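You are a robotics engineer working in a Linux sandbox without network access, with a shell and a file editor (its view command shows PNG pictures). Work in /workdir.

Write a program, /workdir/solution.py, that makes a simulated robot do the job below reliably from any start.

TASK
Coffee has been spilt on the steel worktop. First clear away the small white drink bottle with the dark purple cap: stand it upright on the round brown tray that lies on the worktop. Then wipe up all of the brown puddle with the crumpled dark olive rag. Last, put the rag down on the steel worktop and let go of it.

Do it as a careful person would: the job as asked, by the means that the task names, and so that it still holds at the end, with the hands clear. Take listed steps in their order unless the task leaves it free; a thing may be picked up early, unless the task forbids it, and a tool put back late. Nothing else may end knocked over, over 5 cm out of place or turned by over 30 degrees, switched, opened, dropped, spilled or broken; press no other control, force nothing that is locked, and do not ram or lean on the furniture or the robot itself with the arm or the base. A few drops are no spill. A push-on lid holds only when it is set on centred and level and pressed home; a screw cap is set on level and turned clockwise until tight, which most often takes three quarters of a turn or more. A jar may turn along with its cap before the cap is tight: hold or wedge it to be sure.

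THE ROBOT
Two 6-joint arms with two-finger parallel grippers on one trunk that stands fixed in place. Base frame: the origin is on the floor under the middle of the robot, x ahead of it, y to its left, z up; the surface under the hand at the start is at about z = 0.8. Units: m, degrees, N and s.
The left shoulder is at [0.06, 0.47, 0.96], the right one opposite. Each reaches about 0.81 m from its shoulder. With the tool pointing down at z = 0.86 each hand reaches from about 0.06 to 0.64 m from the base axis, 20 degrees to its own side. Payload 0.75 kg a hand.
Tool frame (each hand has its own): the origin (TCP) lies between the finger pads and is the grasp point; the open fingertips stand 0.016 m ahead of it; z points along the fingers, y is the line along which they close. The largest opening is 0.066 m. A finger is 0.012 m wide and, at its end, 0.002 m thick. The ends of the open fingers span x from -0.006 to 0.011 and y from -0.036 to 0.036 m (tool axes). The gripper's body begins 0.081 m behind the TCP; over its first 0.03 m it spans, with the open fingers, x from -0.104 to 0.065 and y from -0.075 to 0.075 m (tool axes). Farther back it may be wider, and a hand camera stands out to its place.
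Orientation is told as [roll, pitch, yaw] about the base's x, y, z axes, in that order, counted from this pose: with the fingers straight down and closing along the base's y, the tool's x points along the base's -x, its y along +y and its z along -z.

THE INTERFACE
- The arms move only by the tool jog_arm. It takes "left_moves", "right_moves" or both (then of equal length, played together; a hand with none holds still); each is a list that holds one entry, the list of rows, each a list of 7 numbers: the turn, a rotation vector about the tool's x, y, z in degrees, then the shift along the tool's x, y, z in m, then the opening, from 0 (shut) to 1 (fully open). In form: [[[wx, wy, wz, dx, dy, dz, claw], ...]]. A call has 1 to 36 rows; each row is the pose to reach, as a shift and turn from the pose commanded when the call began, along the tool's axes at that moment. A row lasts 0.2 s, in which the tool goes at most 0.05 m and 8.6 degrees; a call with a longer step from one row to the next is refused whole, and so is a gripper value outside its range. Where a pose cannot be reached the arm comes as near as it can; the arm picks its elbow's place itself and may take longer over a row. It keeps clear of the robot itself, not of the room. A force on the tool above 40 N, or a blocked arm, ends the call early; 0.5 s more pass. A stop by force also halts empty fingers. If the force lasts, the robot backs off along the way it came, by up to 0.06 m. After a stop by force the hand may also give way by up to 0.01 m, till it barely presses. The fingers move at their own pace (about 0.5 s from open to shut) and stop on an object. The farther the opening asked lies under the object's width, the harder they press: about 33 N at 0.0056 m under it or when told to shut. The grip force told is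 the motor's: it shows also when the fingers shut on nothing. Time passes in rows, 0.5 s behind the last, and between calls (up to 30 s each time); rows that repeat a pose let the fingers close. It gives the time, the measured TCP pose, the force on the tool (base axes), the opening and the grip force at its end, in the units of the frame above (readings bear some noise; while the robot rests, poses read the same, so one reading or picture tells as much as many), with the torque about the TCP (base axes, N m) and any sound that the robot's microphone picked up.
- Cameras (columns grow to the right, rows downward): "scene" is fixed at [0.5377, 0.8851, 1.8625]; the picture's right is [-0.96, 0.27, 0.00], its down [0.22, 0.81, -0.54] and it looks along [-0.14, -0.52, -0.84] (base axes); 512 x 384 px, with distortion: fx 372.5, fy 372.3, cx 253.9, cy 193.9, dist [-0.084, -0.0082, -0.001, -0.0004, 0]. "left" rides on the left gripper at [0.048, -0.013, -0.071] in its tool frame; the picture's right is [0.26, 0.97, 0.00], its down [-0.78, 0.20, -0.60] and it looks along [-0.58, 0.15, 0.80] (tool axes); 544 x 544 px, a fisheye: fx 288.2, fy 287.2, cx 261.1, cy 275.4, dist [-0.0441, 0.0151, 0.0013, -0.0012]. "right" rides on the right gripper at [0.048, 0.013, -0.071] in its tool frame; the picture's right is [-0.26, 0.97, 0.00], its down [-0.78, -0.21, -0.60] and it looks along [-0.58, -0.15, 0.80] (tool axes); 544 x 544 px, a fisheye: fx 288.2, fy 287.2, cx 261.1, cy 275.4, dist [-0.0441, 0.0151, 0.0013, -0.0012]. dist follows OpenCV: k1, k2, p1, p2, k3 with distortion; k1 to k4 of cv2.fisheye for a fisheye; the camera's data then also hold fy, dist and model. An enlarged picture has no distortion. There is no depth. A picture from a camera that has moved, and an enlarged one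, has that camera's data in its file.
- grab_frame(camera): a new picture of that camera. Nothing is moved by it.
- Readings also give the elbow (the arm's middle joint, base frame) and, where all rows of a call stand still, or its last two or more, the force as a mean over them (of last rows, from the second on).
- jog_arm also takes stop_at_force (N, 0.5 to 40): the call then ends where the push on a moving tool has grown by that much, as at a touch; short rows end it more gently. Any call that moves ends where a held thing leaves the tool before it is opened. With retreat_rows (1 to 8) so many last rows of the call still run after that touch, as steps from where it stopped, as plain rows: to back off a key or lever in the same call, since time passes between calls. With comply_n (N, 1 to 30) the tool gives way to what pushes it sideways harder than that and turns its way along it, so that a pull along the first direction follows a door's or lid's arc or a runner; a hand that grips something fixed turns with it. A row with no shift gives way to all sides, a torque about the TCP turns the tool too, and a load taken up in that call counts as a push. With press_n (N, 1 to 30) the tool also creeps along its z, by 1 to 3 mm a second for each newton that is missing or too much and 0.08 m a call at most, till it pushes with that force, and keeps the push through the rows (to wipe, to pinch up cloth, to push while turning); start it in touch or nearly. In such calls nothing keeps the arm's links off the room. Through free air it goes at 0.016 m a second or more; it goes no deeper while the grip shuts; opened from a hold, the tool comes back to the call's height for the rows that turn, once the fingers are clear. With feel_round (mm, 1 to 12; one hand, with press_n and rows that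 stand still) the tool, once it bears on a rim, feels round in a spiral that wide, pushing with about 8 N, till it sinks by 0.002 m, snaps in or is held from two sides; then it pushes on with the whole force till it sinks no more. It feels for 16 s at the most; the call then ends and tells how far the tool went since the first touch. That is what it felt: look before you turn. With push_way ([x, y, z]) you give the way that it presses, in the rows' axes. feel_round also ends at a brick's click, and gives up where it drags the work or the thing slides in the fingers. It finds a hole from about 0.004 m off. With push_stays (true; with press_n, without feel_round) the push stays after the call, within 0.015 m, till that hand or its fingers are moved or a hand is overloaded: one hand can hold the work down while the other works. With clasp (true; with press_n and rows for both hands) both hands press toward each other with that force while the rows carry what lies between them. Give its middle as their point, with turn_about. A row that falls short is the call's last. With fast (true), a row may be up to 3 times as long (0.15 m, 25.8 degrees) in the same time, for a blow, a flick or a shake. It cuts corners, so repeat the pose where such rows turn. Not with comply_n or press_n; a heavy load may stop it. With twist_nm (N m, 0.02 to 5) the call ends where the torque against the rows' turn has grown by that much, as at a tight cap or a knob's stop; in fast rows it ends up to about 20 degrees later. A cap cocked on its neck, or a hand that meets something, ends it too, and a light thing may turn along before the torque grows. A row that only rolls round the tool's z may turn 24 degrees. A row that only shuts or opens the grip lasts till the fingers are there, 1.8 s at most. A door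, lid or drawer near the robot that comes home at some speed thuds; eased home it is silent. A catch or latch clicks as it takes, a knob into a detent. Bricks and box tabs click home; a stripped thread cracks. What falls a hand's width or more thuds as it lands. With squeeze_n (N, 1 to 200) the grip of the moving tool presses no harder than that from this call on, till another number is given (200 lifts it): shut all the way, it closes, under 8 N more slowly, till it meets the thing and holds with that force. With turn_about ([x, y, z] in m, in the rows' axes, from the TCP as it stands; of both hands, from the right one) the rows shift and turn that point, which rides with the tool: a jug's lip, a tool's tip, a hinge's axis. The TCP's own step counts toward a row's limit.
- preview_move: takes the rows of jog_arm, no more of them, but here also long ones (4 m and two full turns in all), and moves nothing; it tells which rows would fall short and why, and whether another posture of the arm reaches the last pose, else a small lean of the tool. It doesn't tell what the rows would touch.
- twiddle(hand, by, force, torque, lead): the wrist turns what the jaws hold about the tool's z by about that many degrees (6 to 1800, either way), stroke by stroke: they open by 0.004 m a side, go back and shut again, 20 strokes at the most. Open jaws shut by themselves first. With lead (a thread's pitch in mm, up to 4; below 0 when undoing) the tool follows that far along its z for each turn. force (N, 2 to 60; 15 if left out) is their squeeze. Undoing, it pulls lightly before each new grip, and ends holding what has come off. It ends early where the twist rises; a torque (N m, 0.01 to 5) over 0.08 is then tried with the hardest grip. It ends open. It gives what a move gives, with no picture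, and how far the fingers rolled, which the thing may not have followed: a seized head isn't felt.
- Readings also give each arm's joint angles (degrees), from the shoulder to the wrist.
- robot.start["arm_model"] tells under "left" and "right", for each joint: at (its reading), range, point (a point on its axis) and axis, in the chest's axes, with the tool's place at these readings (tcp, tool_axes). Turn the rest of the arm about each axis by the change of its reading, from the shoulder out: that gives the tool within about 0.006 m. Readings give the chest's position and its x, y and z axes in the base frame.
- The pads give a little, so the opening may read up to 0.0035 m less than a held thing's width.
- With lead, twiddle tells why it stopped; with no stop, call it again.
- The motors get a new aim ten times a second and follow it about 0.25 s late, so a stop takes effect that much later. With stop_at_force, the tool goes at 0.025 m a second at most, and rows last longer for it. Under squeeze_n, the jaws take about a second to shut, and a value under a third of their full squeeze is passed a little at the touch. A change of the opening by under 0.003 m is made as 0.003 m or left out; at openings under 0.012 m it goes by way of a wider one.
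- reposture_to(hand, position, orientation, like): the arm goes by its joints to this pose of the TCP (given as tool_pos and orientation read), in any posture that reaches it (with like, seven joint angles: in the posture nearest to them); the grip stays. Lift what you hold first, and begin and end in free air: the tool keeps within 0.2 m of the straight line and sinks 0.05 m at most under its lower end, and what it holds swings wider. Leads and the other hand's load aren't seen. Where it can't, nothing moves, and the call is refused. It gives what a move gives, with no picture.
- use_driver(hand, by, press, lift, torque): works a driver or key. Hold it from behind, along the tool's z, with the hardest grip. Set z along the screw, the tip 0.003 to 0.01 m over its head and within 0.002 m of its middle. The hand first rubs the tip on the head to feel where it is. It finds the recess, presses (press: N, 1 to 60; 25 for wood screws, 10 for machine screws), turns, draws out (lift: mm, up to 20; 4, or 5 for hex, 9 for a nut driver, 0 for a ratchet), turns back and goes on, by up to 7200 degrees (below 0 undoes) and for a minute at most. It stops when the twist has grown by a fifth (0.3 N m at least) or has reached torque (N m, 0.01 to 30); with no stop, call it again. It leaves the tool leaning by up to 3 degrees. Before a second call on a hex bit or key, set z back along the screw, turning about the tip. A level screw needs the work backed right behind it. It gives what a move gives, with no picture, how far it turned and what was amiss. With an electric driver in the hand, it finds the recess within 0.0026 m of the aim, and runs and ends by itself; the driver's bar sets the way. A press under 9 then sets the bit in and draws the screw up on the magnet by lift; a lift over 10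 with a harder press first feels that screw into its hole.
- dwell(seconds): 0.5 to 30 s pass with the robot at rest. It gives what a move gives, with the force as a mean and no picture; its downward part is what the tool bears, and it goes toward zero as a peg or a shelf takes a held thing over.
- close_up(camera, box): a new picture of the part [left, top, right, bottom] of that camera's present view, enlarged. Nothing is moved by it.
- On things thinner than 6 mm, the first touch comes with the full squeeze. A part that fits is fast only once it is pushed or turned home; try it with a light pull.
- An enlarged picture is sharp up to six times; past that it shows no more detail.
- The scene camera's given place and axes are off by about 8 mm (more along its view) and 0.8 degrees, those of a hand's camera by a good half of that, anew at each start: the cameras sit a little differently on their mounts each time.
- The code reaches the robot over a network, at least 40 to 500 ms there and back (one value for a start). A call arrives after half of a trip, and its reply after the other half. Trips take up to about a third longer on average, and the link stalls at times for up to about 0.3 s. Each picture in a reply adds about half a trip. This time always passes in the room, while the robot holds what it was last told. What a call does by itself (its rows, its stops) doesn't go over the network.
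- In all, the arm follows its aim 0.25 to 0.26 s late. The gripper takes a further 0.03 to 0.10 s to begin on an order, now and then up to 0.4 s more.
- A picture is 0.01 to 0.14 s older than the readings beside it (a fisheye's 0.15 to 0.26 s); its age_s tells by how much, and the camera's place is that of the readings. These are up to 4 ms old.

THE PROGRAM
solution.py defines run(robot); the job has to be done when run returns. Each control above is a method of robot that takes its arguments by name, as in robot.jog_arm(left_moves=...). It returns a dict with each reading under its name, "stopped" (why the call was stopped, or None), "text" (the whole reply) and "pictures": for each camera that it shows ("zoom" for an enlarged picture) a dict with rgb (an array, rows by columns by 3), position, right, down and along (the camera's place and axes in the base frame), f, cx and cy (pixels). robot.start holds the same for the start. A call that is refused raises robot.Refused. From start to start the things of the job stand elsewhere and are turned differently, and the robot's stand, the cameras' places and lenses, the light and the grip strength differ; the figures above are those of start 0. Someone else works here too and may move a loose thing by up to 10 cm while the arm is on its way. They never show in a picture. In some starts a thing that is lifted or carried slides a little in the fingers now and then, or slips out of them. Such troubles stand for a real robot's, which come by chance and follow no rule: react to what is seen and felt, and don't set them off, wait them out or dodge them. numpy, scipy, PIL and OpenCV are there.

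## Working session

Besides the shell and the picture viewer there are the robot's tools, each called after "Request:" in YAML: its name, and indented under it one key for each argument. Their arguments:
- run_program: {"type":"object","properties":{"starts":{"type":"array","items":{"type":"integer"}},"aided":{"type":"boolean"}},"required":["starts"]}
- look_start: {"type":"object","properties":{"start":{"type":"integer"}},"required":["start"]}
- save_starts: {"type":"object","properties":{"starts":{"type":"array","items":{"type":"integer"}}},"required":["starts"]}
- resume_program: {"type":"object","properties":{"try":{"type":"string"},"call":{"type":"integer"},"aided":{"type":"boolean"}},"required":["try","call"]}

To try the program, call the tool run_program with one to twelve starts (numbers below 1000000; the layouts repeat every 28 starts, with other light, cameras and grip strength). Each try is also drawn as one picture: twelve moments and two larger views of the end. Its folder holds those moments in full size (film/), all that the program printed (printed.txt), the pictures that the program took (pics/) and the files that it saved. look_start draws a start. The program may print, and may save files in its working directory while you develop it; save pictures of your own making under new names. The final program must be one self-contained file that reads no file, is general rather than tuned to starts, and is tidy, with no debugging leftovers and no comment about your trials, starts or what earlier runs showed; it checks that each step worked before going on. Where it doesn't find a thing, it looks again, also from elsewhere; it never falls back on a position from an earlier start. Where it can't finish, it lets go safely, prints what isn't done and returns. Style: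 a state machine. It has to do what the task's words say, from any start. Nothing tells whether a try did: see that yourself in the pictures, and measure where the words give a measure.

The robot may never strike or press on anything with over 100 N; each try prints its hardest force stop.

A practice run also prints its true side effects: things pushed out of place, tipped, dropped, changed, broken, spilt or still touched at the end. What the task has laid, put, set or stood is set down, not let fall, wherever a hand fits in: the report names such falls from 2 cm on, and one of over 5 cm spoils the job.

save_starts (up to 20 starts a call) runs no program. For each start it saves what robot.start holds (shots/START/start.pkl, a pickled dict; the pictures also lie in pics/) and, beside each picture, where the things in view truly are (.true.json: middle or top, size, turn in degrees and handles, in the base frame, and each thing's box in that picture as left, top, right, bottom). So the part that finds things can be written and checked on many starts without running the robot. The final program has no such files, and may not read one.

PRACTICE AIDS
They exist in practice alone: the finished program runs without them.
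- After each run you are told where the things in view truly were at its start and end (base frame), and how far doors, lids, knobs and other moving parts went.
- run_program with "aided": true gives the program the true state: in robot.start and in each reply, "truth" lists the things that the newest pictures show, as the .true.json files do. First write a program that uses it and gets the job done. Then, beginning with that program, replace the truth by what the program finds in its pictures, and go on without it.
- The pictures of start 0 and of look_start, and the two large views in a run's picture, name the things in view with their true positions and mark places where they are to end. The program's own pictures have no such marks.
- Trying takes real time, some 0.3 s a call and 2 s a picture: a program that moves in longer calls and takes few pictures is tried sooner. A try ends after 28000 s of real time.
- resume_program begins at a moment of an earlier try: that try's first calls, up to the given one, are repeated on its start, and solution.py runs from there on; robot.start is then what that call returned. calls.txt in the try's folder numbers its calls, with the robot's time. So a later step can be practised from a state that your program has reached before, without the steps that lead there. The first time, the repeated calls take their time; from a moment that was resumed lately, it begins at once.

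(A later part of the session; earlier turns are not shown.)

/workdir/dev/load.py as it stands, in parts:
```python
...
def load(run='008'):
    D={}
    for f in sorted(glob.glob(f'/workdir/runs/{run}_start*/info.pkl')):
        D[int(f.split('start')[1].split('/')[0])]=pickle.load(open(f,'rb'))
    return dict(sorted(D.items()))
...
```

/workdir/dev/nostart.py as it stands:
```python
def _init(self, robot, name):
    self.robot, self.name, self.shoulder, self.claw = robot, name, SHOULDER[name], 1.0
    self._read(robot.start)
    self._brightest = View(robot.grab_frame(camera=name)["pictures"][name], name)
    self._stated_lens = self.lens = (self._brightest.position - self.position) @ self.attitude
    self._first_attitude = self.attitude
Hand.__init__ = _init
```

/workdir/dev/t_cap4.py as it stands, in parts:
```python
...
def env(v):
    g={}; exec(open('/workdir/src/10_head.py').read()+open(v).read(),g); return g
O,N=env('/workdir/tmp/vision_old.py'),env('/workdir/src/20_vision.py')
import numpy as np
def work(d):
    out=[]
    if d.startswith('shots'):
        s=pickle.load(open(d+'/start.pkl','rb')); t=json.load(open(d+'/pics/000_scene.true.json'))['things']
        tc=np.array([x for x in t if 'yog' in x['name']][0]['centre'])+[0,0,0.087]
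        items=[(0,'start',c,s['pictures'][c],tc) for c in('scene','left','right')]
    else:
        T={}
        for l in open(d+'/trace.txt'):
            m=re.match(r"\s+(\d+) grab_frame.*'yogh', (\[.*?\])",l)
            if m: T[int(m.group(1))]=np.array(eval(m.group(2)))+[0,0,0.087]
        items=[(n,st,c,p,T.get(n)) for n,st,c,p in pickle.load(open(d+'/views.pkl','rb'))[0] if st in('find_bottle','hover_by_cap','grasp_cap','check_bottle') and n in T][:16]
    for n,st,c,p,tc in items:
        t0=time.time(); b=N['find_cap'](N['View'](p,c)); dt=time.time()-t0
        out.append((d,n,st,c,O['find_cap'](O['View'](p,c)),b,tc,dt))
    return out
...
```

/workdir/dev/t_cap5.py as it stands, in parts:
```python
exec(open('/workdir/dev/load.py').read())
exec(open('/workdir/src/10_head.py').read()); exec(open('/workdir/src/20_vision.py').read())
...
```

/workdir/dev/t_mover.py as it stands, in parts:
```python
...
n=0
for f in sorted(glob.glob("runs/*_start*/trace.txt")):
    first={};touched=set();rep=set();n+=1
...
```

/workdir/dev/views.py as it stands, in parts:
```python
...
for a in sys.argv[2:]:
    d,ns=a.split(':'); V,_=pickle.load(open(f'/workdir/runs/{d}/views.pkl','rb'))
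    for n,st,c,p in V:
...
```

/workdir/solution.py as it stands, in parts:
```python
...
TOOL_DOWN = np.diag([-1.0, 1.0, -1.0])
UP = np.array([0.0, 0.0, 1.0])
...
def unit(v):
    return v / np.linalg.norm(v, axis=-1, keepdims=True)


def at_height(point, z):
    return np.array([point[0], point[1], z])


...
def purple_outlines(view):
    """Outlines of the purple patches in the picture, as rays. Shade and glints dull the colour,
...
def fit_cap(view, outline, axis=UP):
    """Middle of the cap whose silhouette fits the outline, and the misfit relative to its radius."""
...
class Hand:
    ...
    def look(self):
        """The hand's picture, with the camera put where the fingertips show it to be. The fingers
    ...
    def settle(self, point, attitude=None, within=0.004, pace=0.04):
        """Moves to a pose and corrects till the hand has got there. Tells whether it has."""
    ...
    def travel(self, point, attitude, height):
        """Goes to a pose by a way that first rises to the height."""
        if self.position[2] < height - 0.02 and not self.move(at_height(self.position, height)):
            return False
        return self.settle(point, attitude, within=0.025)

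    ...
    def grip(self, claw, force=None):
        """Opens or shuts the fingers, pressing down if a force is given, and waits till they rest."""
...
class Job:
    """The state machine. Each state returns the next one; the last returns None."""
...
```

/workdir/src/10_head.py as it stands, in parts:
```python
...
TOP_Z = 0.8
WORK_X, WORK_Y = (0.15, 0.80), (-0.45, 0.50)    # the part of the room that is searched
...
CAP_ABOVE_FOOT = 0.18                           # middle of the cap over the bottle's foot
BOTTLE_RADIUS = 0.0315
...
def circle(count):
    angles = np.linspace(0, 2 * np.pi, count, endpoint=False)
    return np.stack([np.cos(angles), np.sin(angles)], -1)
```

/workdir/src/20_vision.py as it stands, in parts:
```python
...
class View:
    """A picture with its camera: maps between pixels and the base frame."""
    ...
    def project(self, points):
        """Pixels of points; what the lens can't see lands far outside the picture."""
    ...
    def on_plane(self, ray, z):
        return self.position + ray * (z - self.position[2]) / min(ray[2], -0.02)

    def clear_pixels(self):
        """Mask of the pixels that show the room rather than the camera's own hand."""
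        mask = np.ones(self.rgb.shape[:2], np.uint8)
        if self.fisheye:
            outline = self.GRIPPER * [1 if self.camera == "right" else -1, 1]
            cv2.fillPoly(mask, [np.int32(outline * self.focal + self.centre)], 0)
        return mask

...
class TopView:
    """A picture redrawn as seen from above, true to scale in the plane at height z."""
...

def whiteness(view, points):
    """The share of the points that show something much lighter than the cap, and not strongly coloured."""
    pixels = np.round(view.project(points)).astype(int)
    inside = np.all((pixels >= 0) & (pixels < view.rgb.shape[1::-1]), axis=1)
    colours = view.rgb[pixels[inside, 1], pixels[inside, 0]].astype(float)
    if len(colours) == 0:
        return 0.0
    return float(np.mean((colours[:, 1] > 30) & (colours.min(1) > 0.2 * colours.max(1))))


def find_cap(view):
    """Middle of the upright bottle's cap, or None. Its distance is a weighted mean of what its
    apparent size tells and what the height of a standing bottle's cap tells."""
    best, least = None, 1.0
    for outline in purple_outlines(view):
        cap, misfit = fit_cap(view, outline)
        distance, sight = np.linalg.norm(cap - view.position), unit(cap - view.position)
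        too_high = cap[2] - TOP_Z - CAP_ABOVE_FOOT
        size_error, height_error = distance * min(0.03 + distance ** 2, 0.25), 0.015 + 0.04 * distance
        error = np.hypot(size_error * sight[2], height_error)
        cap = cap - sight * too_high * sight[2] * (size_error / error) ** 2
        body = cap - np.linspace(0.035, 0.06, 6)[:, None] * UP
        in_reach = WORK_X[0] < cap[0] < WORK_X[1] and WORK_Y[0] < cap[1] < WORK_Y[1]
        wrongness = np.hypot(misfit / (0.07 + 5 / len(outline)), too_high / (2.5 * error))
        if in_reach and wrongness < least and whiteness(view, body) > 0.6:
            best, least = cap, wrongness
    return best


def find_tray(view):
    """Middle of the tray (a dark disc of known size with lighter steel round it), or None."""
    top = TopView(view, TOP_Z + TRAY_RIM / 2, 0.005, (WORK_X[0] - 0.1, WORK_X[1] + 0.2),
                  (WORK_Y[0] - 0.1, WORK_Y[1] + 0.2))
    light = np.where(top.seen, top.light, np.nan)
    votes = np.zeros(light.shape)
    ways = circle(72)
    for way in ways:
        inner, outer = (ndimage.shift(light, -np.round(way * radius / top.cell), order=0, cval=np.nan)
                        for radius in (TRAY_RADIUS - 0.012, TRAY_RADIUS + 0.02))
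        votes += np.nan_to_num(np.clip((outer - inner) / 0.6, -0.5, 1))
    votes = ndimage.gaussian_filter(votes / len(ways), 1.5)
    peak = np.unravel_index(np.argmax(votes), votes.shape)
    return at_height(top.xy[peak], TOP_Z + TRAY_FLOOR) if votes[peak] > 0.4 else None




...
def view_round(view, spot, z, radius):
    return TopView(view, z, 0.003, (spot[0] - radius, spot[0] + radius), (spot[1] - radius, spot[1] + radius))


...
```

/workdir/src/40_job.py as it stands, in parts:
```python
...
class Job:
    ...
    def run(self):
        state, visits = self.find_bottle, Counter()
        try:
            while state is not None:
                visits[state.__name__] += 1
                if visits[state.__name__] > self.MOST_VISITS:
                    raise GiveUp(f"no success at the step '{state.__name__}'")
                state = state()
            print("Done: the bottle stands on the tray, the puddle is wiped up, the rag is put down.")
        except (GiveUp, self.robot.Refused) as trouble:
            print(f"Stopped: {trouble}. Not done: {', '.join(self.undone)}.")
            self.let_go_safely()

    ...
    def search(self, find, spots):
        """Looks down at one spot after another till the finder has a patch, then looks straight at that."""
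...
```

View /workdir/tmp/a.png

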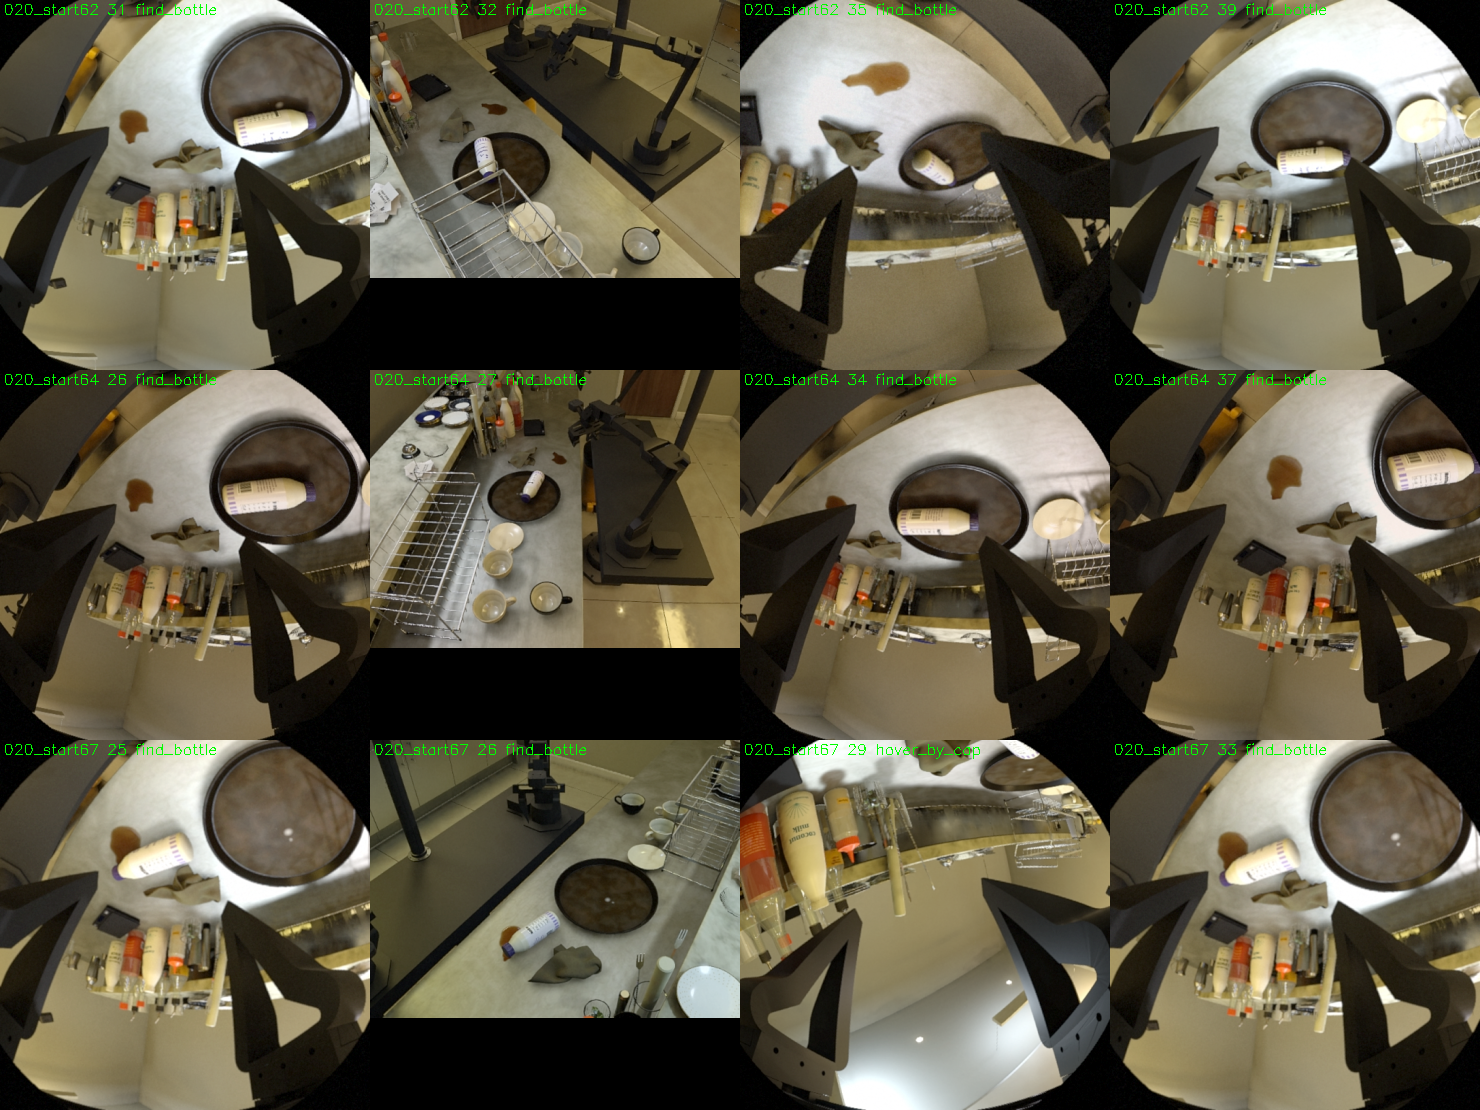

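```bash
cd /workdir; sed -n 24,30p runs/020_start64/calls.txt | cut -c1-150; cat > dev/e9.py <<'E'
def run(robot):
    def truth():
        t = robot.grab_frame(camera="scene")["truth"]
        b = [x for x in t if x["name"].startswith("yogh")][0]
        caps = [x for x in t if x["name"] == "bottle cap" and np.linalg.norm(np.subtract(x["centre"], b["centre"])) < 0.1]
        print({k: v for k, v in b.items() if k != "box"}, [c["centre"] for c in caps])
        return np.array(b["centre"]), np.array(caps[0]["centre"]) if caps else None
    mid, cap = truth()
    job = Job(robot); hand = job.left
    axis = unit(at_height(cap - mid, 0)); yaw = np.degrees(np.arctan2(axis[1], axis[0]))
    att = lambda yaw, tilt: Rotation.from_euler("yz", [-tilt, yaw], degrees=True).as_matrix() @ TOOL_DOWN
    A = att(yaw, -20)
    hand.travel(at_height(cap, 1.1), A, 1.1); hand.look()
    for gap in (0.12, 0.05, 0, 0):
        hand.settle(cap - gap * A[:, 2], A, within=0.003, pace=0.02)
        v = hand.look()
        fits = sorted((fit_cap(v, o, axis) for o in purple_outlines(v)), key=lambda f: np.linalg.norm(f[0] - cap) + f[1] * 0.1)
        print(gap, hand.position, [(f[0].round(4), round(f[1], 3)) for f in fits[:3]])
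        if gap < 0.1: cap = fits[0][0]
    hand.grip(0.0); print("op", hand.opening); truth()
    for dz in (0.03, 0.06, 0.12, 0.21):
        hand.settle(cap + dz * UP, A, within=0.01, pace=0.016); print(dz, hand.position, hand.opening); truth()
E
cat src/*.py dev/nostart.py dev/e9.py > solution.py
```

```text
24 35.6 s jog_arm
25 37.7 s jog_arm
26 37.8 s grab_frame
27 38.2 s grab_frame
28 41.8 s jog_arm
29 44.9 s jog_arm
30 45.0 s grab_frame
```

Request:
resume_program:
  try: "020_start64"
  call: 26
  aided: true

```text
start 64: the program ran to its end; ended at 75 s after 32 calls; force stops 0; side effects: none; picture: runs/021_start64/film.png
truly, at the start (base frame, m): yoghurt drink bottle middle [0.447, -0.059, 0.893], turned -178.0 degrees; serving tray middle [0.53, 0.18, 0.812], turned -90.0 degrees; wiping rag middle [0.578, -0.125, 0.814], its own corners [[0.513, -0.073, 0.802], [0.602, -0.043, 0.802], [0.583, -0.035, 0.804], [0.509, -0.235, 0.811]], 31% lying open; steel worktop top [0.55, 0.2, 0.8], turned -90.0 degrees; bottle cap middle [0.447, -0.059, 0.98], turned -178.0 degrees; scale power key middle [0.49, -0.412, 0.823], slid to -0.0 (shut 0.0, open 0.002); mint sprig middle [0.723, -0.233, 0.837], turned -90.0 degrees; ribbed glass middle [0.723, -0.233, 0.836], turned -90.0 degrees; bottle cap middle [0.736, -0.303, 0.949], turned -110.0 degrees
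truly, at the end (base frame, m): yoghurt drink bottle middle [0.492, 0.144, 0.898], turned 127.0 degrees; serving tray middle [0.53, 0.18, 0.812], turned -90.0 degrees; wiping rag middle [0.578, -0.125, 0.814], its own corners [[0.513, -0.073, 0.802], [0.602, -0.043, 0.802], [0.583, -0.035, 0.804], [0.509, -0.235, 0.811]], 31% lying open; steel worktop top [0.55, 0.2, 0.8], turned -90.0 degrees; bottle cap middle [0.492, 0.144, 0.985], turned 127.0 degrees; saucer middle [0.57, 0.439, 0.81], turned -90.0 degrees; scale power key middle [0.49, -0.412, 0.823], slid to -0.0 (shut 0.0, open 0.002); scale tare key middle [0.509, -0.547, 0.823], slid to -0.0 (shut 0.0, open 0.002); bar scale middle [0.556, -0.472, 0.815], turned -82.0 degrees; coffee cup middle [0.558, 0.578, 0.834], turned -117.0 degrees; bottle cap middle [0.678, -0.49, 1.106], turned 20.0 degrees; glass dish middle [0.918, 0.144, 1.03], turned -80.0 degrees; order ticket middle [0.93, 0.275, 1.039], its own corners [[0.877, 0.295, 1.045], [0.887, 0.238, 1.045], [0.982, 0.254, 1.045], [0.973, 0.312, 1.044]], 100% lying open; order ticket middle [0.939, 0.262, 1.03], its own corners [[0.882, 0.253, 1.026], [0.919, 0.208, 1.032], [0.996, 0.27, 1.033], [0.959, 0.315, 1.03]], 100% lying open; order ticket middle [0.937, 0.288, 1.031], its own corners [[0.905, 0.332, 1.018], [0.882, 0.279, 1.022], [0.971, 0.242, 1.038], [0.994, 0.296, 1.037]], 100% lying open; order ticket middle [0.939, 0.286, 1.027], its own corners [[0.89, 0.256, 1.023], [0.941, 0.229, 1.028], [0.988, 0.316, 1.03], [0.936, 0.343, 1.027]], 100% lying open
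truly, parts that move: scale power key slides from 0 (shut) to 2 (open) mm: -0 at the start, -0 to -0 on the way, -0 at the end; scale tare key slides from 0 (shut) to 2 (open) mm: -0 at the start, -0 to -0 on the way, -0 at the end
{'name': 'yoghurt drink bottle', 'centre': [0.493, 0.142, 0.836], 'size': [0.063, 0.062, 0.187], 'yaw': 166.0, 'tilt': 90, 'foot_top_z': [0.793, 0.88]} [[0.514, 0.225, 0.837]]
0.12 [0.5236 0.2655 0.9491] [(array([0.5156, 0.2306, 0.8332]), 0.047), (array([0.5152, 0.2304, 0.8283]), 0.046), (array([0.5151, 0.23  , 0.8243]), 0.042)]
0.05 [0.5173 0.2407 0.8825] [(array([0.5124, 0.2268, 0.8295]), 0.042), (array([0.5123, 0.2268, 0.8284]), 0.039), (array([0.5122, 0.2269, 0.8265]), 0.039)]
0 [0.5141 0.2276 0.8316] [(array([0.5101, 0.2249, 0.8283]), 0.036), (array([0.51  , 0.2252, 0.8276]), 0.036), (array([0.5063, 0.2223, 0.8494]), 0.189)]
0 [0.5098 0.2239 0.8277] [(array([0.5108, 0.2251, 0.8278]), 0.042), (array([0.5106, 0.2254, 0.8272]), 0.04), (array([0.511 , 0.2247, 0.8288]), 0.045)]
op 0.0367
{'name': 'yoghurt drink bottle', 'centre': [0.493, 0.142, 0.836], 'size': [0.063, 0.062, 0.187], 'yaw': 165.0, 'tilt': 90, 'foot_top_z': [0.793, 0.88]} [[0.514, 0.225, 0.837]]
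0.03 [0.5112 0.2265 0.8596] 0.0364
{'name': 'yoghurt drink bottle', 'centre': [0.494, 0.145, 0.853], 'size': [0.063, 0.062, 0.187], 'yaw': 160.0, 'tilt': 79, 'foot_top_z': [0.793, 0.913]} [[0.515, 0.227, 0.87]]
0.06 [0.5095 0.2256 0.8868] 0.0364
{'name': 'yoghurt drink bottle', 'centre': [0.494, 0.147, 0.867], 'size': [0.063, 0.062, 0.187], 'yaw': 155.0, 'tilt': 68, 'foot_top_z': [0.793, 0.941]} [[0.513, 0.225, 0.899]]
0.12 [0.5133 0.2251 0.9521] 0.0333
{'name': 'yoghurt drink bottle', 'centre': [0.502, 0.166, 0.898], 'size': [0.063, 0.062, 0.187], 'yaw': 145.0, 'tilt': 34, 'foot_top_z': [0.797, 0.999]} [[0.513, 0.213, 0.97]]
0.21 [0.51   0.2252 1.0129] 0.0
{'name': 'yoghurt drink bottle', 'centre': [0.492, 0.144, 0.898], 'size': [0.063, 0.062, 0.187], 'yaw': 127.0, 'tilt': 0, 'foot_top_z': [0.805, 0.992]} [[0.492, 0.144, 0.985]]
```

```bash
cd /workdir; cat dev/load.py; python3 - <<'E'
import re
s=open('src/20_vision.py').read()
old=s[s.index('def find_cap(view):'):s.index('def find_tray(view):')]
new='''def find_cap(view, axis=UP):
    """Middle of the cap of a bottle that stands or lies along the axis, or None. Its distance is
    a weighted mean of what its apparent size tells and what the height of such a cap tells."""
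    best, least = None, 1.0
    for outline in purple_outlines(view):
        cap, misfit = fit_cap(view, outline, axis)
        distance, sight = np.linalg.norm(cap - view.position), unit(cap - view.position)
        too_high = cap[2] - TOP_Z - max(CAP_ABOVE_FOOT * axis[2], BOTTLE_RADIUS)
        size_error, height_error = distance * min(0.03 + distance ** 2, 0.25), 0.015 + 0.04 * distance
        error = np.hypot(size_error * sight[2], height_error)
        cap = cap - sight * too_high * sight[2] * (size_error / error) ** 2
        body = cap - np.linspace(0.035, 0.06, 6)[:, None] * axis
        in_reach = WORK_X[0] < cap[0] < WORK_X[1] and WORK_Y[0] < cap[1] < WORK_Y[1]
        wrongness = np.hypot(misfit / (0.07 + 5 / len(outline)), too_high / (2.5 * error))
        if in_reach and wrongness < least and whiteness(view, body) > 0.6:
            best, least = cap, wrongness
    return best


def find_lying_bottle(view):
    """The cap's middle and the axis from foot to cap of a bottle that lies on its side, or None.
    The body is a band beside the cap that is creamier than what lies on either side of it."""
    best, most = None, 0.05
    for outline in purple_outlines(view):
        spot = view.on_plane(unit(outline.mean(0)), TOP_Z + BOTTLE_RADIUS)
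        top = view_round(view, spot, spot[2], CAP_ABOVE_FOOT)
        cream, offsets = (top.light + top.yellowness)[top.seen], top.xy[top.seen] - spot[:2]
        for x, y in circle(120):
            back, side = offsets @ [-x, -y], offsets @ [-y, x]
            bands = [cream[(np.abs(back - 0.1) < 0.06) & (np.abs(side - middle) < half)]
                     for middle, half in ((0, 0.028), (-0.042, 0.008), (0.042, 0.008))]
            if min(map(len, bands)) > 100:
                contrast = bands[0].mean() - max(bands[1].mean(), bands[2].mean())
                if contrast > most:
                    best, most = np.array([x, y, 0.0]), contrast
    cap = None if best is None else find_cap(view, best)
    return None if cap is None else (cap, best)


'''
s=s.replace(old,new).replace("else None\n\n\n\n\nclass Patch","else None\n\n\nclass Patch")
open('src/20_vision.py','w').write(s)
E
cat > dev/t_lying.py <<'E'
import sys,pickle,glob,re,time
exec(open('/workdir/dev/load.py').read())
exec(open('/workdir/src/10_head.py').read()+open('/workdir/src/20_vision.py').read().replace("    cap = None if best is None else find_cap(view, best)","    global MOST; MOST=(most,best)\n    cap = None if best is None else find_cap(view, best)"))
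for d in sorted(sum([glob.glob(f'/workdir/runs/{r}*') for r in sys.argv[1:]],[])):
    V,_=pickle.load(open(d+'/views.pkl','rb')); T=open(d+'/trace.txt').read()
    for n,st,c,p in V[:16]:
        if c=='scene' or 'bottle' not in st and 'cap' not in st: continue
        m=re.search(rf"\n  {n} grab_frame .*?'yogh', (\[.*?\]), (\d+)",T)
        v=View(p,c); t=time.time(); r=find_lying_bottle(v); t=time.time()-t; u=find_cap(v)
        mid=np.array(eval(m.group(1))) if m else None
        print(d[-11:],n,c[0],st[:8],m and m.group(2),'up',None if u is None else u.round(3),'ly',None if r is None else (r[0].round(3),round(np.degrees(np.arctan2(r[1][1],r[1][0]))),'miderr',None if mid is None else (r[0]-0.087*r[1]-mid).round(3)),round(MOST[0],2),f'{t:.1f}s')
E
python3 dev/t_lying.py 020 | sed 's/array//g'
```

```text
import numpy as np,cv2,pickle,glob
def load(run='008'):
    D={}
    for f in sorted(glob.glob(f'/workdir/runs/{run}_start*/info.pkl')):
        D[int(f.split('start')[1].split('/')[0])]=pickle.load(open(f,'rb'))
    return dict(sorted(D.items()))
def grid(ims,cols,size=None,labels=None):
    if size: ims=[cv2.resize(i,size,interpolation=cv2.INTER_AREA) for i in ims]
    ims=[np.ascontiguousarray(i) for i in ims]
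    if labels:
        for i,l in zip(ims,labels): cv2.putText(i,str(l),(3,14),0,0.5,(0,255,0),1)
    ims=ims+[np.zeros_like(ims[0])]*(-len(ims)%cols)
    cv2.imwrite('/workdir/tmp/a.png',np.vstack([np.hstack(ims[k:k+cols]) for k in range(0,len(ims),cols)])[...,::-1])
020_start62 5 l find_bot 0 up [ 0.458 -0.035  0.974] ly None 0.23 0.2s
020_start62 8 l hover_by 0 up [ 0.454 -0.045  0.975] ly None 0.24 0.2s
020_start62 15 l grasp_ca 0 up [ 0.457 -0.046  0.975] ly None 0.18 0.2s
020_start62 18 l grasp_ca 0 up [ 0.459 -0.046  0.976] ly None 0.11 0.2s
020_start62 31 l find_bot 90 up None ly (([0.563, 0.235, 0.831]), -105, 'miderr', ([ 0.018,  0.184, -0.005])) 0.76 0.2s
020_start62 35 r find_bot 90 up None ly None 0.88 0.2s
020_start62 39 l find_bot 90 up None ly (([0.571, 0.233, 0.828]), -93, 'miderr', ([ 0.008,  0.184, -0.008])) 0.52 0.2s
020_start62 42 l find_bot 90 up None ly None 0.85 0.2s
020_start63 4 l find_bot 0 up [ 0.412 -0.082  0.984] ly None 0.2 0.1s
020_start63 7 l hover_by 0 up [ 0.412 -0.083  0.981] ly None 0.48 0.1s
020_start63 9 l grasp_ca 0 up [ 0.414 -0.081  0.979] ly None 0.14 0.2s
020_start63 11 l grasp_ca 0 up [ 0.414 -0.079  0.978] ly None 0.99 0.2s
020_start63 24 l find_bot 0 up [ 0.42  -0.038  0.978] ly None 0.24 0.1s
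020_start63 27 l hover_by 0 up [ 0.417 -0.036  0.977] ly None 0.12 0.1s
020_start63 29 l grasp_ca 0 up [ 0.416 -0.032  0.978] ly None 0.23 0.1s
020_start63 31 l grasp_ca 0 up [ 0.417 -0.031  0.977] ly None 0.09 0.2s
020_start63 49 l check_bo 0 up [0.503 0.174 0.984] ly None 0.22 0.1s
020_start64 5 l find_bot 0 up [ 0.452 -0.067  0.977] ly None 0.4 0.2s
020_start64 8 l hover_by 0 up [ 0.445 -0.065  0.975] ly None 0.47 0.3s
020_start64 11 l grasp_ca 0 up [ 0.441 -0.065  0.977] ly None 0.36 0.3s
020_start64 13 l grasp_ca 0 up [ 0.44  -0.067  0.977] ly None 0.35 0.3s
020_start64 26 l find_bot 90 up None ly (([0.54 , 0.045, 0.816]), -99, 'miderr', ([ 0.061, -0.011, -0.02 ])) 0.54 0.2s
020_start64 30 r find_bot 90 up None ly None 0.86 0.1s
020_start64 34 l find_bot 90 up None ly (([0.544, 0.23 , 0.835]), 81, 'miderr', ([ 0.037,  0.002, -0.001])) 0.39 0.3s
020_start64 37 l find_bot 90 up None ly (([0.542, 0.067, 0.823]), 72, 'miderr', ([ 0.022, -0.158, -0.013])) 0.59 0.2s
020_start65 4 l find_bot 0 up [ 0.402 -0.036  0.971] ly None 0.33 0.2s
020_start65 7 l hover_by 0 up [ 0.408 -0.04   0.972] ly None 0.19 0.2s
020_start65 9 l grasp_ca 0 up [ 0.413 -0.043  0.973] ly None 0.32 0.2s
020_start65 11 l grasp_ca 0 up [ 0.415 -0.044  0.975] ly None 0.11 0.2s
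020_start65 24 l find_bot 90 up None ly (([0.496, 0.24 , 0.829]), 75, 'miderr', ([-0.005,  0.009, -0.007])) 0.9 0.2s
020_start65 28 r find_bot 90 up None ly None 0.96 0.1s
020_start65 32 l find_bot 90 up None ly (([0.489, 0.235, 0.826]), -99, 'miderr', ([ 0.023,  0.174, -0.01 ])) 0.79 0.3s
020_start65 35 l find_bot 90 up None ly None 0.8 0.2s
020_start66 5 l find_bot 0 up [ 0.404 -0.069  0.97 ] ly None 0.43 0.2s
020_start66 8 l hover_by 0 up [ 0.421 -0.081  0.967] ly None 0.41 0.2s
020_start66 15 l grasp_ca 0 up [ 0.425 -0.085  0.967] ly None 0.11 0.2s
020_start66 18 l grasp_ca 0 up [ 0.425 -0.085  0.969] ly None 0.06 0.3s
020_start66 31 l find_bot 90 up None ly (([0.497, 0.203, 0.829]), -93, 'miderr', ([ 0.02 ,  0.178, -0.007])) 0.97 0.2s
020_start66 35 r find_bot 90 up None ly None 1.0 0.2s
020_start66 39 l find_bot 90 up None ly (([0.489, 0.202, 0.828]), -93, 'miderr', ([ 0.011,  0.177, -0.008])) 0.84 0.2s
020_start66 42 l find_bot 90 up None ly (([0.493, 0.039, 0.819]), -105, 'miderr', ([ 0.034,  0.011, -0.017])) 1.03 0.2s
020_start67 5 l find_bot 0 up [ 0.406 -0.02   0.977] ly None 0.28 0.2s
020_start67 8 l hover_by 0 up [ 0.403 -0.016  0.979] ly None 0.17 0.2s
020_start67 10 l grasp_ca 0 up [ 0.402 -0.015  0.98 ] ly None 0.11 0.2s
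020_start67 12 l grasp_ca 0 up [ 0.403 -0.016  0.979] ly None 0.21 0.2s
020_start67 25 l find_bot 90 up None ly None 0.48 0.2s
020_start67 29 r hover_by 90 up None ly None 0.05 0.0s
020_start67 33 l find_bot 90 up None ly None 0.47 0.2s
020_start67 37 r hover_by 90 up None ly None 0.05 0.0s
020_start67 41 l find_bot 90 up None ly None 0.44 0.2s
020_start67 45 r hover_by 90 up None ly None 0.05 0.0s
020_start67 49 l find_bot 90 up None ly None 0.49 0.2s
020_start68 4 l find_bot 0 up [ 0.428 -0.079  0.981] ly None 0.54 0.2s
020_start68 7 l hover_by 0 up [ 0.42  -0.074  0.986] ly None 0.24 0.3s
020_start68 9 l grasp_ca 0 up [ 0.419 -0.074  0.983] ly None 0.26 0.4s
020_start68 11 l grasp_ca 0 up [ 0.419 -0.074  0.982] ly None 0.25 0.5s
020_start68 24 l find_bot 90 up None ly (([0.561, 0.242, 0.835]), -96, 'miderr', ([ 0.049,  0.162, -0.001])) 0.54 0.2s
020_start68 28 r find_bot 90 up None ly None 0.96 0.2s
020_start68 32 l find_bot 90 up None ly None 0.43 0.3s
020_start68 35 l find_bot 90 up None ly None 0.56 0.3s
020_start69 5 l find_bot 0 up [ 0.439 -0.03   0.982] ly None 0.21 0.2s
020_start69 8 l hover_by 0 up [ 0.444 -0.017  0.982] ly None 0.28 0.3s
020_start69 10 l grasp_ca 0 up [ 0.445 -0.015  0.981] ly None 0.26 0.3s
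020_start69 12 l grasp_ca 0 up [ 0.446 -0.012  0.982] ly None 0.05 0.1s
020_start69 25 l find_bot 90 up None ly (([0.543, 0.254, 0.833]), -105, 'miderr', ([ 0.035,  0.148, -0.003])) 0.82 0.2s
020_start69 29 r find_bot 90 up [0.472 0.161 0.938] ly (([0.614, 0.39 , 0.824]), 72, 'miderr', ([ 0.057,  0.117, -0.012])) 0.74 0.2s
020_start69 33 l hover_by 90 up None ly (([0.558, 0.266, 0.83 ]), -93, 'miderr', ([ 0.033,  0.163, -0.006])) 0.54 0.3s
020_start69 36 l find_bot 90 up None ly (([0.542, 0.255, 0.832]), -108, 'miderr', ([ 0.039,  0.147, -0.004])) 0.79 0.2s
020_start69 40 r find_bot 90 up None ly None 0.69 0.2s
020_start69 44 l find_bot 90 up None ly (([0.547, 0.247, 0.829]), -99, 'miderr', ([ 0.031,  0.143, -0.007])) 0.38 0.2s
```

```bash
cd /workdir; cat > dev/t_ly2.py <<'E'
import sys,pickle,glob,re,time
exec(open('/workdir/dev/load.py').read())
exec(open('/workdir/src/10_head.py').read()+open('/workdir/src/20_vision.py').read())
ims=[]
for a in sys.argv[1:]:
    d,n=a.split(':'); V,_=pickle.load(open(f'/workdir/runs/{d}/views.pkl','rb')); T=open(f'/workdir/runs/{d}/trace.txt').read()
    c,p=[(c,p) for k,st,c,p in V if k==int(n)][0]
    mid=np.array(eval(re.search(rf"\n  {n} grab_frame .*?'yogh', (\[.*?\]), (\d+)",T).group(1)))
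    v=View(p,c); top=TopView(v,0.8315,0.0015,(mid[0]-.2,mid[0]+.2),(mid[1]-.2,mid[1]+.2))
    rgb=np.clip(np.exp(top.colour)-8,0,255).astype(np.uint8).copy()
    for o in purple_outlines(v):
        P=np.array([v.on_plane(r,0.8315)[:2] for r in o]); q=((P-top.xy[0,0])/top.cell)[:,::-1]
        cv2.polylines(rgb,[np.int32(q)],True,(0,255,0),1)
    g=lambda x,lo,hi: np.repeat(np.uint8(np.clip((x-lo)/(hi-lo),0,1)*255)[...,None],3,-1)
    ims.append(np.vstack([rgb,g(top.light,3,5.6),g(top.yellowness,-0.1,0.6),g(top.redness,-0.1,0.4)])[:, :266])
cv2.imwrite('/workdir/tmp/a.png',np.hstack(ims)[...,::-1])
E
python3 dev/t_ly2.py 020_start62:31 020_start64:26 020_start67:25 020_start67:33 020_start68:24 020_start69:25
```

```text
(no output)
```

View /workdir/tmp/a.png

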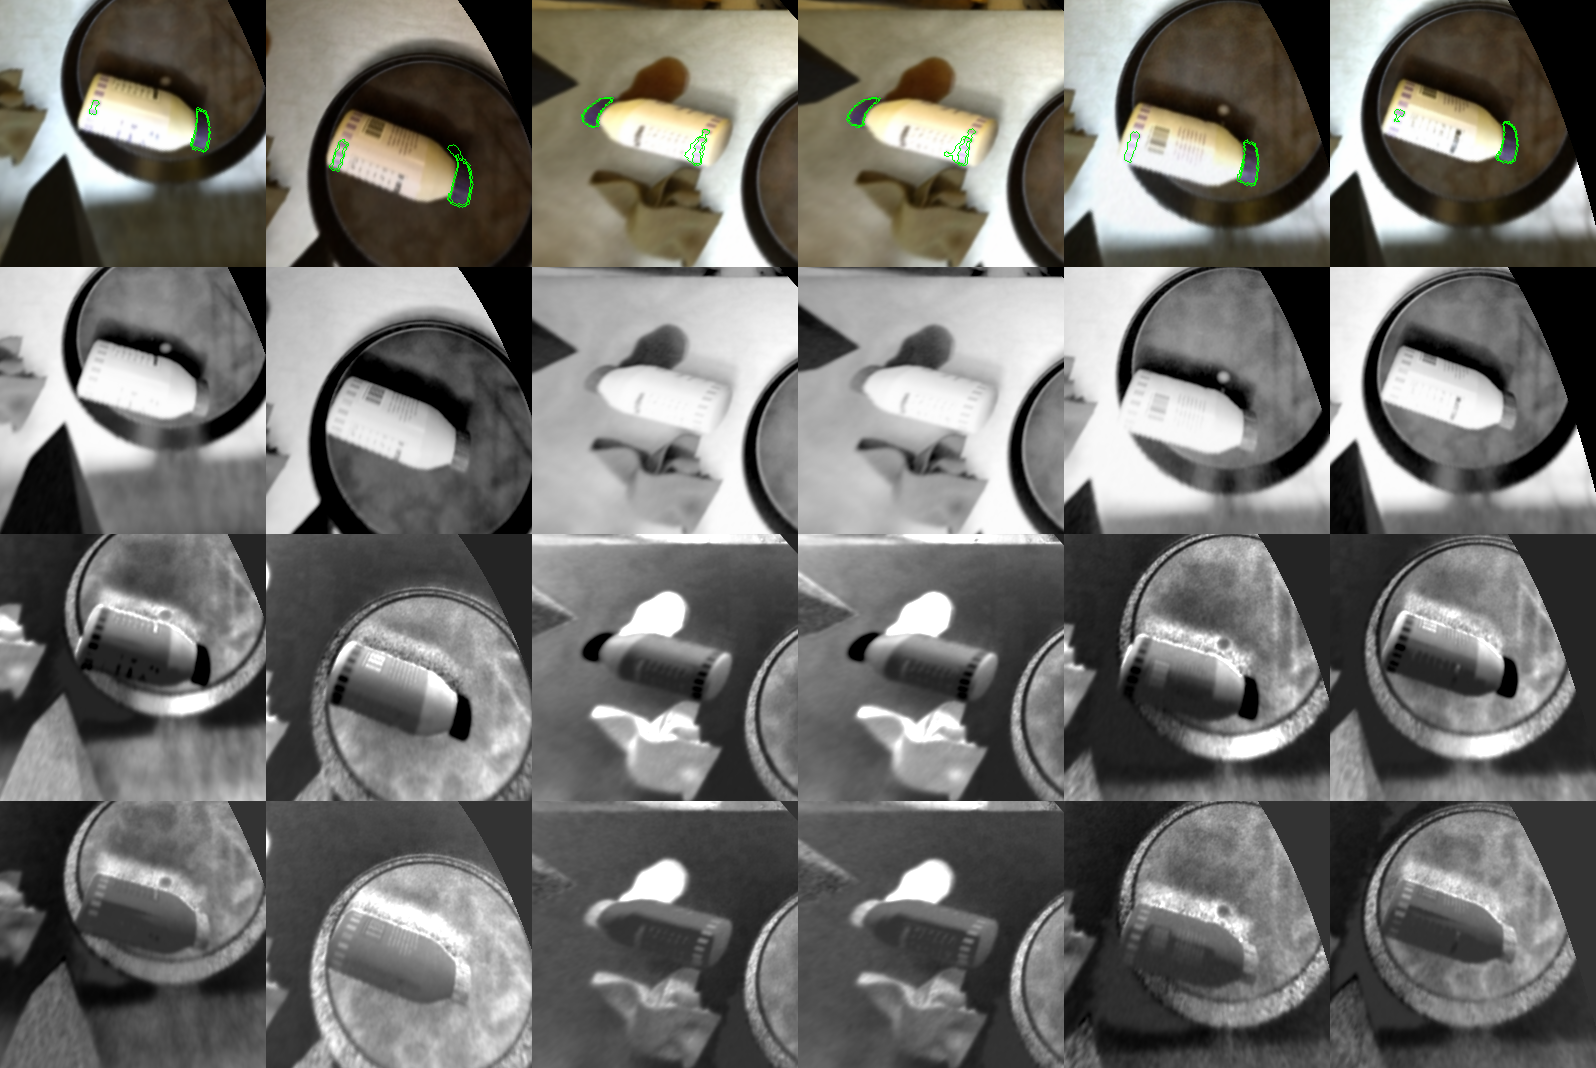

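```bash
cd /workdir; python3 - <<'E'
s=open('src/20_vision.py').read()
old=s[s.index('def whiteness(view'):s.index('def find_cap(view')]
new='''def whiteness(view, points):
    """The share of the points that show something much lighter than the cap, and not strongly coloured."""
    colours = view.colours_at(points)
    colours = colours[np.isfinite(colours[:, 0])]
    if len(colours) == 0:
        return 0.0
    return float(np.mean((colours[:, 1] > 30) & (colours.min(1) > 0.2 * colours.max(1))))


'''
s=s.replace(old,new)
old=s[s.index('def find_lying_bottle(view'):s.index('def find_tray(view):')]
new='''def find_lying_bottle(view):
    """The cap's rough place and the axis from foot to cap of a bottle that lies on its side, or None.
    The body is a band that is lighter than the cap at its end and than what lies on either side."""
    def light(points):
        return np.log(view.colours_at(points)[..., 1] + 8).mean()

    best, most = None, 0.8
    for outline in purple_outlines(view):
        cap = view.on_plane(unit(outline.mean(0)), TOP_Z + BOTTLE_RADIUS)
        for axis in np.pad(circle(120), ((0, 0), (0, 1))):
            line = cap - np.linspace(0.02, 0.15, 14)[:, None] * axis
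            side = BOTTLE_RADIUS * unit(np.cross(axis, line - view.position))
            body = min(light(line[:4]), *(light((line + share * side)[3:]) for share in (-0.75, 0, 0.75)))
            flanks = light([line + 1.3 * side, line - 1.3 * side])
            contrast = min(body - light(cap), 1.0) + min(2 * (body - flanks), 0.1 * (body - flanks))
            if contrast > most:
                best, most = (cap, axis), contrast
    return best


'''
s=s.replace(old,new)
s=s.replace('''    def clear_pixels(self):''','''    def colours_at(self, points):
        """The colours where the points lie in the picture; NaN for points outside it."""
        pixels = np.round(self.project(points)).astype(int)
        inside = np.clip(pixels, 0, np.subtract(self.rgb.shape[1::-1], 1))
        return np.where(np.all(inside == pixels, -1)[..., None], self.rgb[inside[..., 1], inside[..., 0]], np.nan)

    def clear_pixels(self):''')
open('src/20_vision.py','w').write(s)
E
cat > dev/t_lying.py <<'E'
import sys,pickle,glob,re,time
exec(open('/workdir/dev/load.py').read())
exec(open('/workdir/src/10_head.py').read()+open('/workdir/src/20_vision.py').read().replace("best, most = (cap, axis), contrast","best, most = (cap, axis), contrast; global MOST; MOST=(most,body-light(cap),body-flanks)"))
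for d in sorted(sum([glob.glob(f'/workdir/runs/{r}*') for r in sys.argv[1:]],[])):
    V,_=pickle.load(open(d+'/views.pkl','rb')); T=open(d+'/trace.txt').read()
    for n,st,c,p in V[:16]:
        if c=='scene' or 'bottle' not in st and 'cap' not in st: continue
        m=re.search(rf"\n  {n} grab_frame .*?'yogh', (\[.*?\]), (\d+)",T)
        if m and m.group(2)=='0' and st!='find_bottle': continue
        MOST=0
        v=View(p,c); t=time.time(); r=find_lying_bottle(v); t=time.time()-t; u=find_cap(v)
        mid=np.array(eval(m.group(1))) if m else None
        print(d[-11:],n,c[0],st[:8],m and m.group(2),'up',None if u is None else u.round(3),'ly',None if r is None else (r[0].round(3),round(np.degrees(np.arctan2(r[1][1],r[1][0]))),'miderr',None if mid is None else (r[0]-0.087*r[1]-mid).round(3), find_cap(v,r[1]) is not None),np.round(MOST,2),f'{t:.1f}s')
E
python3 dev/t_lying.py 020 | sed 's/array//g'
```

```text
020_start62 5 l find_bot 0 up [ 0.458 -0.035  0.974] ly (([ 0.503, -0.44 ,  0.832]), -27, 'miderr', ([-0.034, -0.353, -0.062]), False) [ 0.85  1.67 -0.07] 0.4s
020_start62 31 l find_bot 90 up None ly (([0.564, 0.237, 0.832]), 78, 'miderr', ([-0.022,  0.017, -0.004]), True) [1.18 1.06 1.77] 0.3s
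020_start62 35 r find_bot 90 up None ly (([0.567, 0.196, 0.832]), 78, 'miderr', ([-0.019, -0.025, -0.004]), False) [1.15 1.1  1.53] 0.6s
020_start62 39 l find_bot 90 up None ly (([0.567, 0.235, 0.832]), 81, 'miderr', ([-0.015,  0.014, -0.004]), True) [1.08 0.94 1.38] 0.4s
020_start62 42 l find_bot 90 up None ly (([ 0.495, -0.439,  0.832]), -3, 'miderr', ([-0.16 , -0.57 , -0.004]), False) [ 0.93  1.89 -0.03] 0.4s
020_start63 4 l find_bot 0 up [ 0.412 -0.082  0.984] ly None 0 0.2s
020_start63 24 l find_bot 0 up [ 0.42  -0.038  0.978] ly None 0 0.2s
020_start64 5 l find_bot 0 up [ 0.452 -0.067  0.977] ly (([ 0.449, -0.015,  0.832]), -45, 'miderr', ([-0.06 ,  0.106, -0.062]), False) [0.94 0.85 0.88] 0.4s
020_start64 26 l find_bot 90 up None ly (([0.565, 0.234, 0.832]), 72, 'miderr', ([ 0.045,  0.01 , -0.004]), True) [1.15 1.02 1.53] 0.5s
020_start64 30 r find_bot 90 up None ly (([0.565, 0.288, 0.832]), 72, 'miderr', ([ 0.045,  0.063, -0.004]), False) [1.14 1.03 1.41] 0.3s
020_start64 34 l find_bot 90 up None ly (([0.538, 0.237, 0.832]), 75, 'miderr', ([ 0.023,  0.011, -0.004]), True) [1.14 1.56 1.37] 0.4s
020_start64 37 l find_bot 90 up None ly (([ 0.484, -0.442,  0.832]), -12, 'miderr', ([-0.094, -0.566, -0.004]), False) [ 0.86  1.28 -0.07] 0.4s
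020_start65 4 l find_bot 0 up [ 0.402 -0.036  0.971] ly (([0.38 , 0.009, 0.832]), -33, 'miderr', ([-0.1  ,  0.102, -0.062]), False) [1.08 1.08 0.75] 0.3s
020_start65 24 l find_bot 90 up None ly (([0.495, 0.241, 0.832]), 75, 'miderr', ([-0.007,  0.01 , -0.004]), True) [1.17 1.02 1.74] 0.3s
020_start65 28 r find_bot 90 up None ly (([0.566, 0.299, 0.832]), 66, 'miderr', ([ 0.052,  0.073, -0.004]), False) [1.16 1.31 1.58] 0.3s
020_start65 32 l find_bot 90 up None ly (([0.481, 0.241, 0.832]), 78, 'miderr', ([-0.016,  0.009, -0.004]), True) [1.17 1.64 1.67] 0.4s
020_start65 35 l find_bot 90 up None ly (([ 0.423, -0.41 ,  0.832]), -162, 'miderr', ([ 0.027, -0.53 , -0.004]), False) [1.02 1.22 0.15] 0.4s
020_start66 5 l find_bot 0 up [ 0.404 -0.069  0.97 ] ly None 0 0.4s
020_start66 31 l find_bot 90 up None ly (([0.496, 0.204, 0.832]), 78, 'miderr', ([-0.004,  0.007, -0.004]), True) [1.17 1.   1.67] 0.4s
020_start66 35 r find_bot 90 up None ly (([0.519, 0.206, 0.832]), 78, 'miderr', ([ 0.019,  0.009, -0.004]), False) [1.14 1.06 1.42] 0.4s
020_start66 39 l find_bot 90 up None ly None 0 0.4s
020_start66 42 l find_bot 90 up None ly (([ 0.421, -0.411,  0.832]), -162, 'miderr', ([ 0.021, -0.496, -0.004]), False) [0.89 0.88 0.04] 0.5s
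020_start67 5 l find_bot 0 up [ 0.406 -0.02   0.977] ly (([ 0.433, -0.417,  0.832]), -162, 'miderr', ([ 0.106, -0.381, -0.061]), False) [0.98 0.97 0.08] 0.3s
020_start67 25 l find_bot 90 up None ly (([ 0.347, -0.166,  0.832]), -108, 'miderr', ([-0.006, -0.021,  0.001]), False) [1.08 1.33 0.81] 0.4s
020_start67 29 r hover_by 90 up None ly None 0 0.0s
020_start67 33 l find_bot 90 up None ly (([ 0.346, -0.166,  0.832]), -108, 'miderr', ([-0.007, -0.021,  0.001]), False) [1.08 1.34 0.84] 0.4s
020_start67 37 r hover_by 90 up None ly None 0 0.0s
020_start67 41 l find_bot 90 up None ly (([ 0.347, -0.166,  0.832]), -108, 'miderr', ([-0.006, -0.022,  0.001]), False) [1.08 1.33 0.85] 0.4s
020_start67 45 r hover_by 90 up None ly None 0 0.0s
020_start67 49 l find_bot 90 up None ly (([ 0.347, -0.166,  0.832]), -108, 'miderr', ([-0.006, -0.021,  0.001]), False) [1.08 1.32 0.82] 0.4s
020_start68 4 l find_bot 0 up [ 0.428 -0.079  0.981] ly None 0 0.5s
020_start68 24 l find_bot 90 up None ly (([0.566, 0.244, 0.832]), 78, 'miderr', ([ 0.027, -0.007, -0.004]), True) [1.14 0.97 1.67] 0.4s
020_start68 28 r find_bot 90 up None ly (([0.566, 0.283, 0.832]), 69, 'miderr', ([ 0.014,  0.035, -0.004]), False) [1.15 1.1  1.48] 0.4s
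020_start68 32 l find_bot 90 up None ly (([0.572, 0.24 , 0.832]), 78, 'miderr', ([ 0.033, -0.011, -0.004]), True) [1.16 1.11 1.61] 0.5s
020_start68 35 l find_bot 90 up None ly (([ 0.462, -0.439,  0.832]), -162, 'miderr', ([ 0.023, -0.579, -0.004]), False) [0.96 0.95 0.12] 0.8s
020_start69 5 l find_bot 0 up [ 0.439 -0.03   0.982] ly (([ 0.468, -0.461,  0.832]), -171, 'miderr', ([ 0.099, -0.435, -0.062]), False) [0.96 0.95 0.11] 0.3s
020_start69 25 l find_bot 90 up None ly (([0.545, 0.257, 0.832]), 75, 'miderr', ([-0.008, -0.017, -0.004]), True) [0.93 0.77 1.6 ] 0.3s
020_start69 29 r find_bot 90 up [0.472 0.161 0.938] ly (([0.608, 0.38 , 0.832]), 69, 'miderr', ([ 0.047,  0.109, -0.004]), True) [1.13 1.09 1.35] 0.5s
020_start69 33 l hover_by 90 up None ly (([0.558, 0.267, 0.832]), 75, 'miderr', ([ 0.005, -0.007, -0.004]), True) [1.17 1.   1.74] 0.6s
020_start69 36 l find_bot 90 up None ly (([0.544, 0.258, 0.832]), 75, 'miderr', ([-0.009, -0.016, -0.004]), True) [1.16 1.1  1.59] 0.3s
020_start69 40 r find_bot 90 up None ly (([0.609, 0.383, 0.832]), 69, 'miderr', ([ 0.047,  0.111, -0.004]), False) [1.13 0.99 1.36] 0.5s
020_start69 44 l find_bot 90 up None ly (([0.545, 0.248, 0.832]), 78, 'miderr', ([-0.003, -0.027, -0.004]), True) [1.16 1.04 1.57] 0.4s
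```

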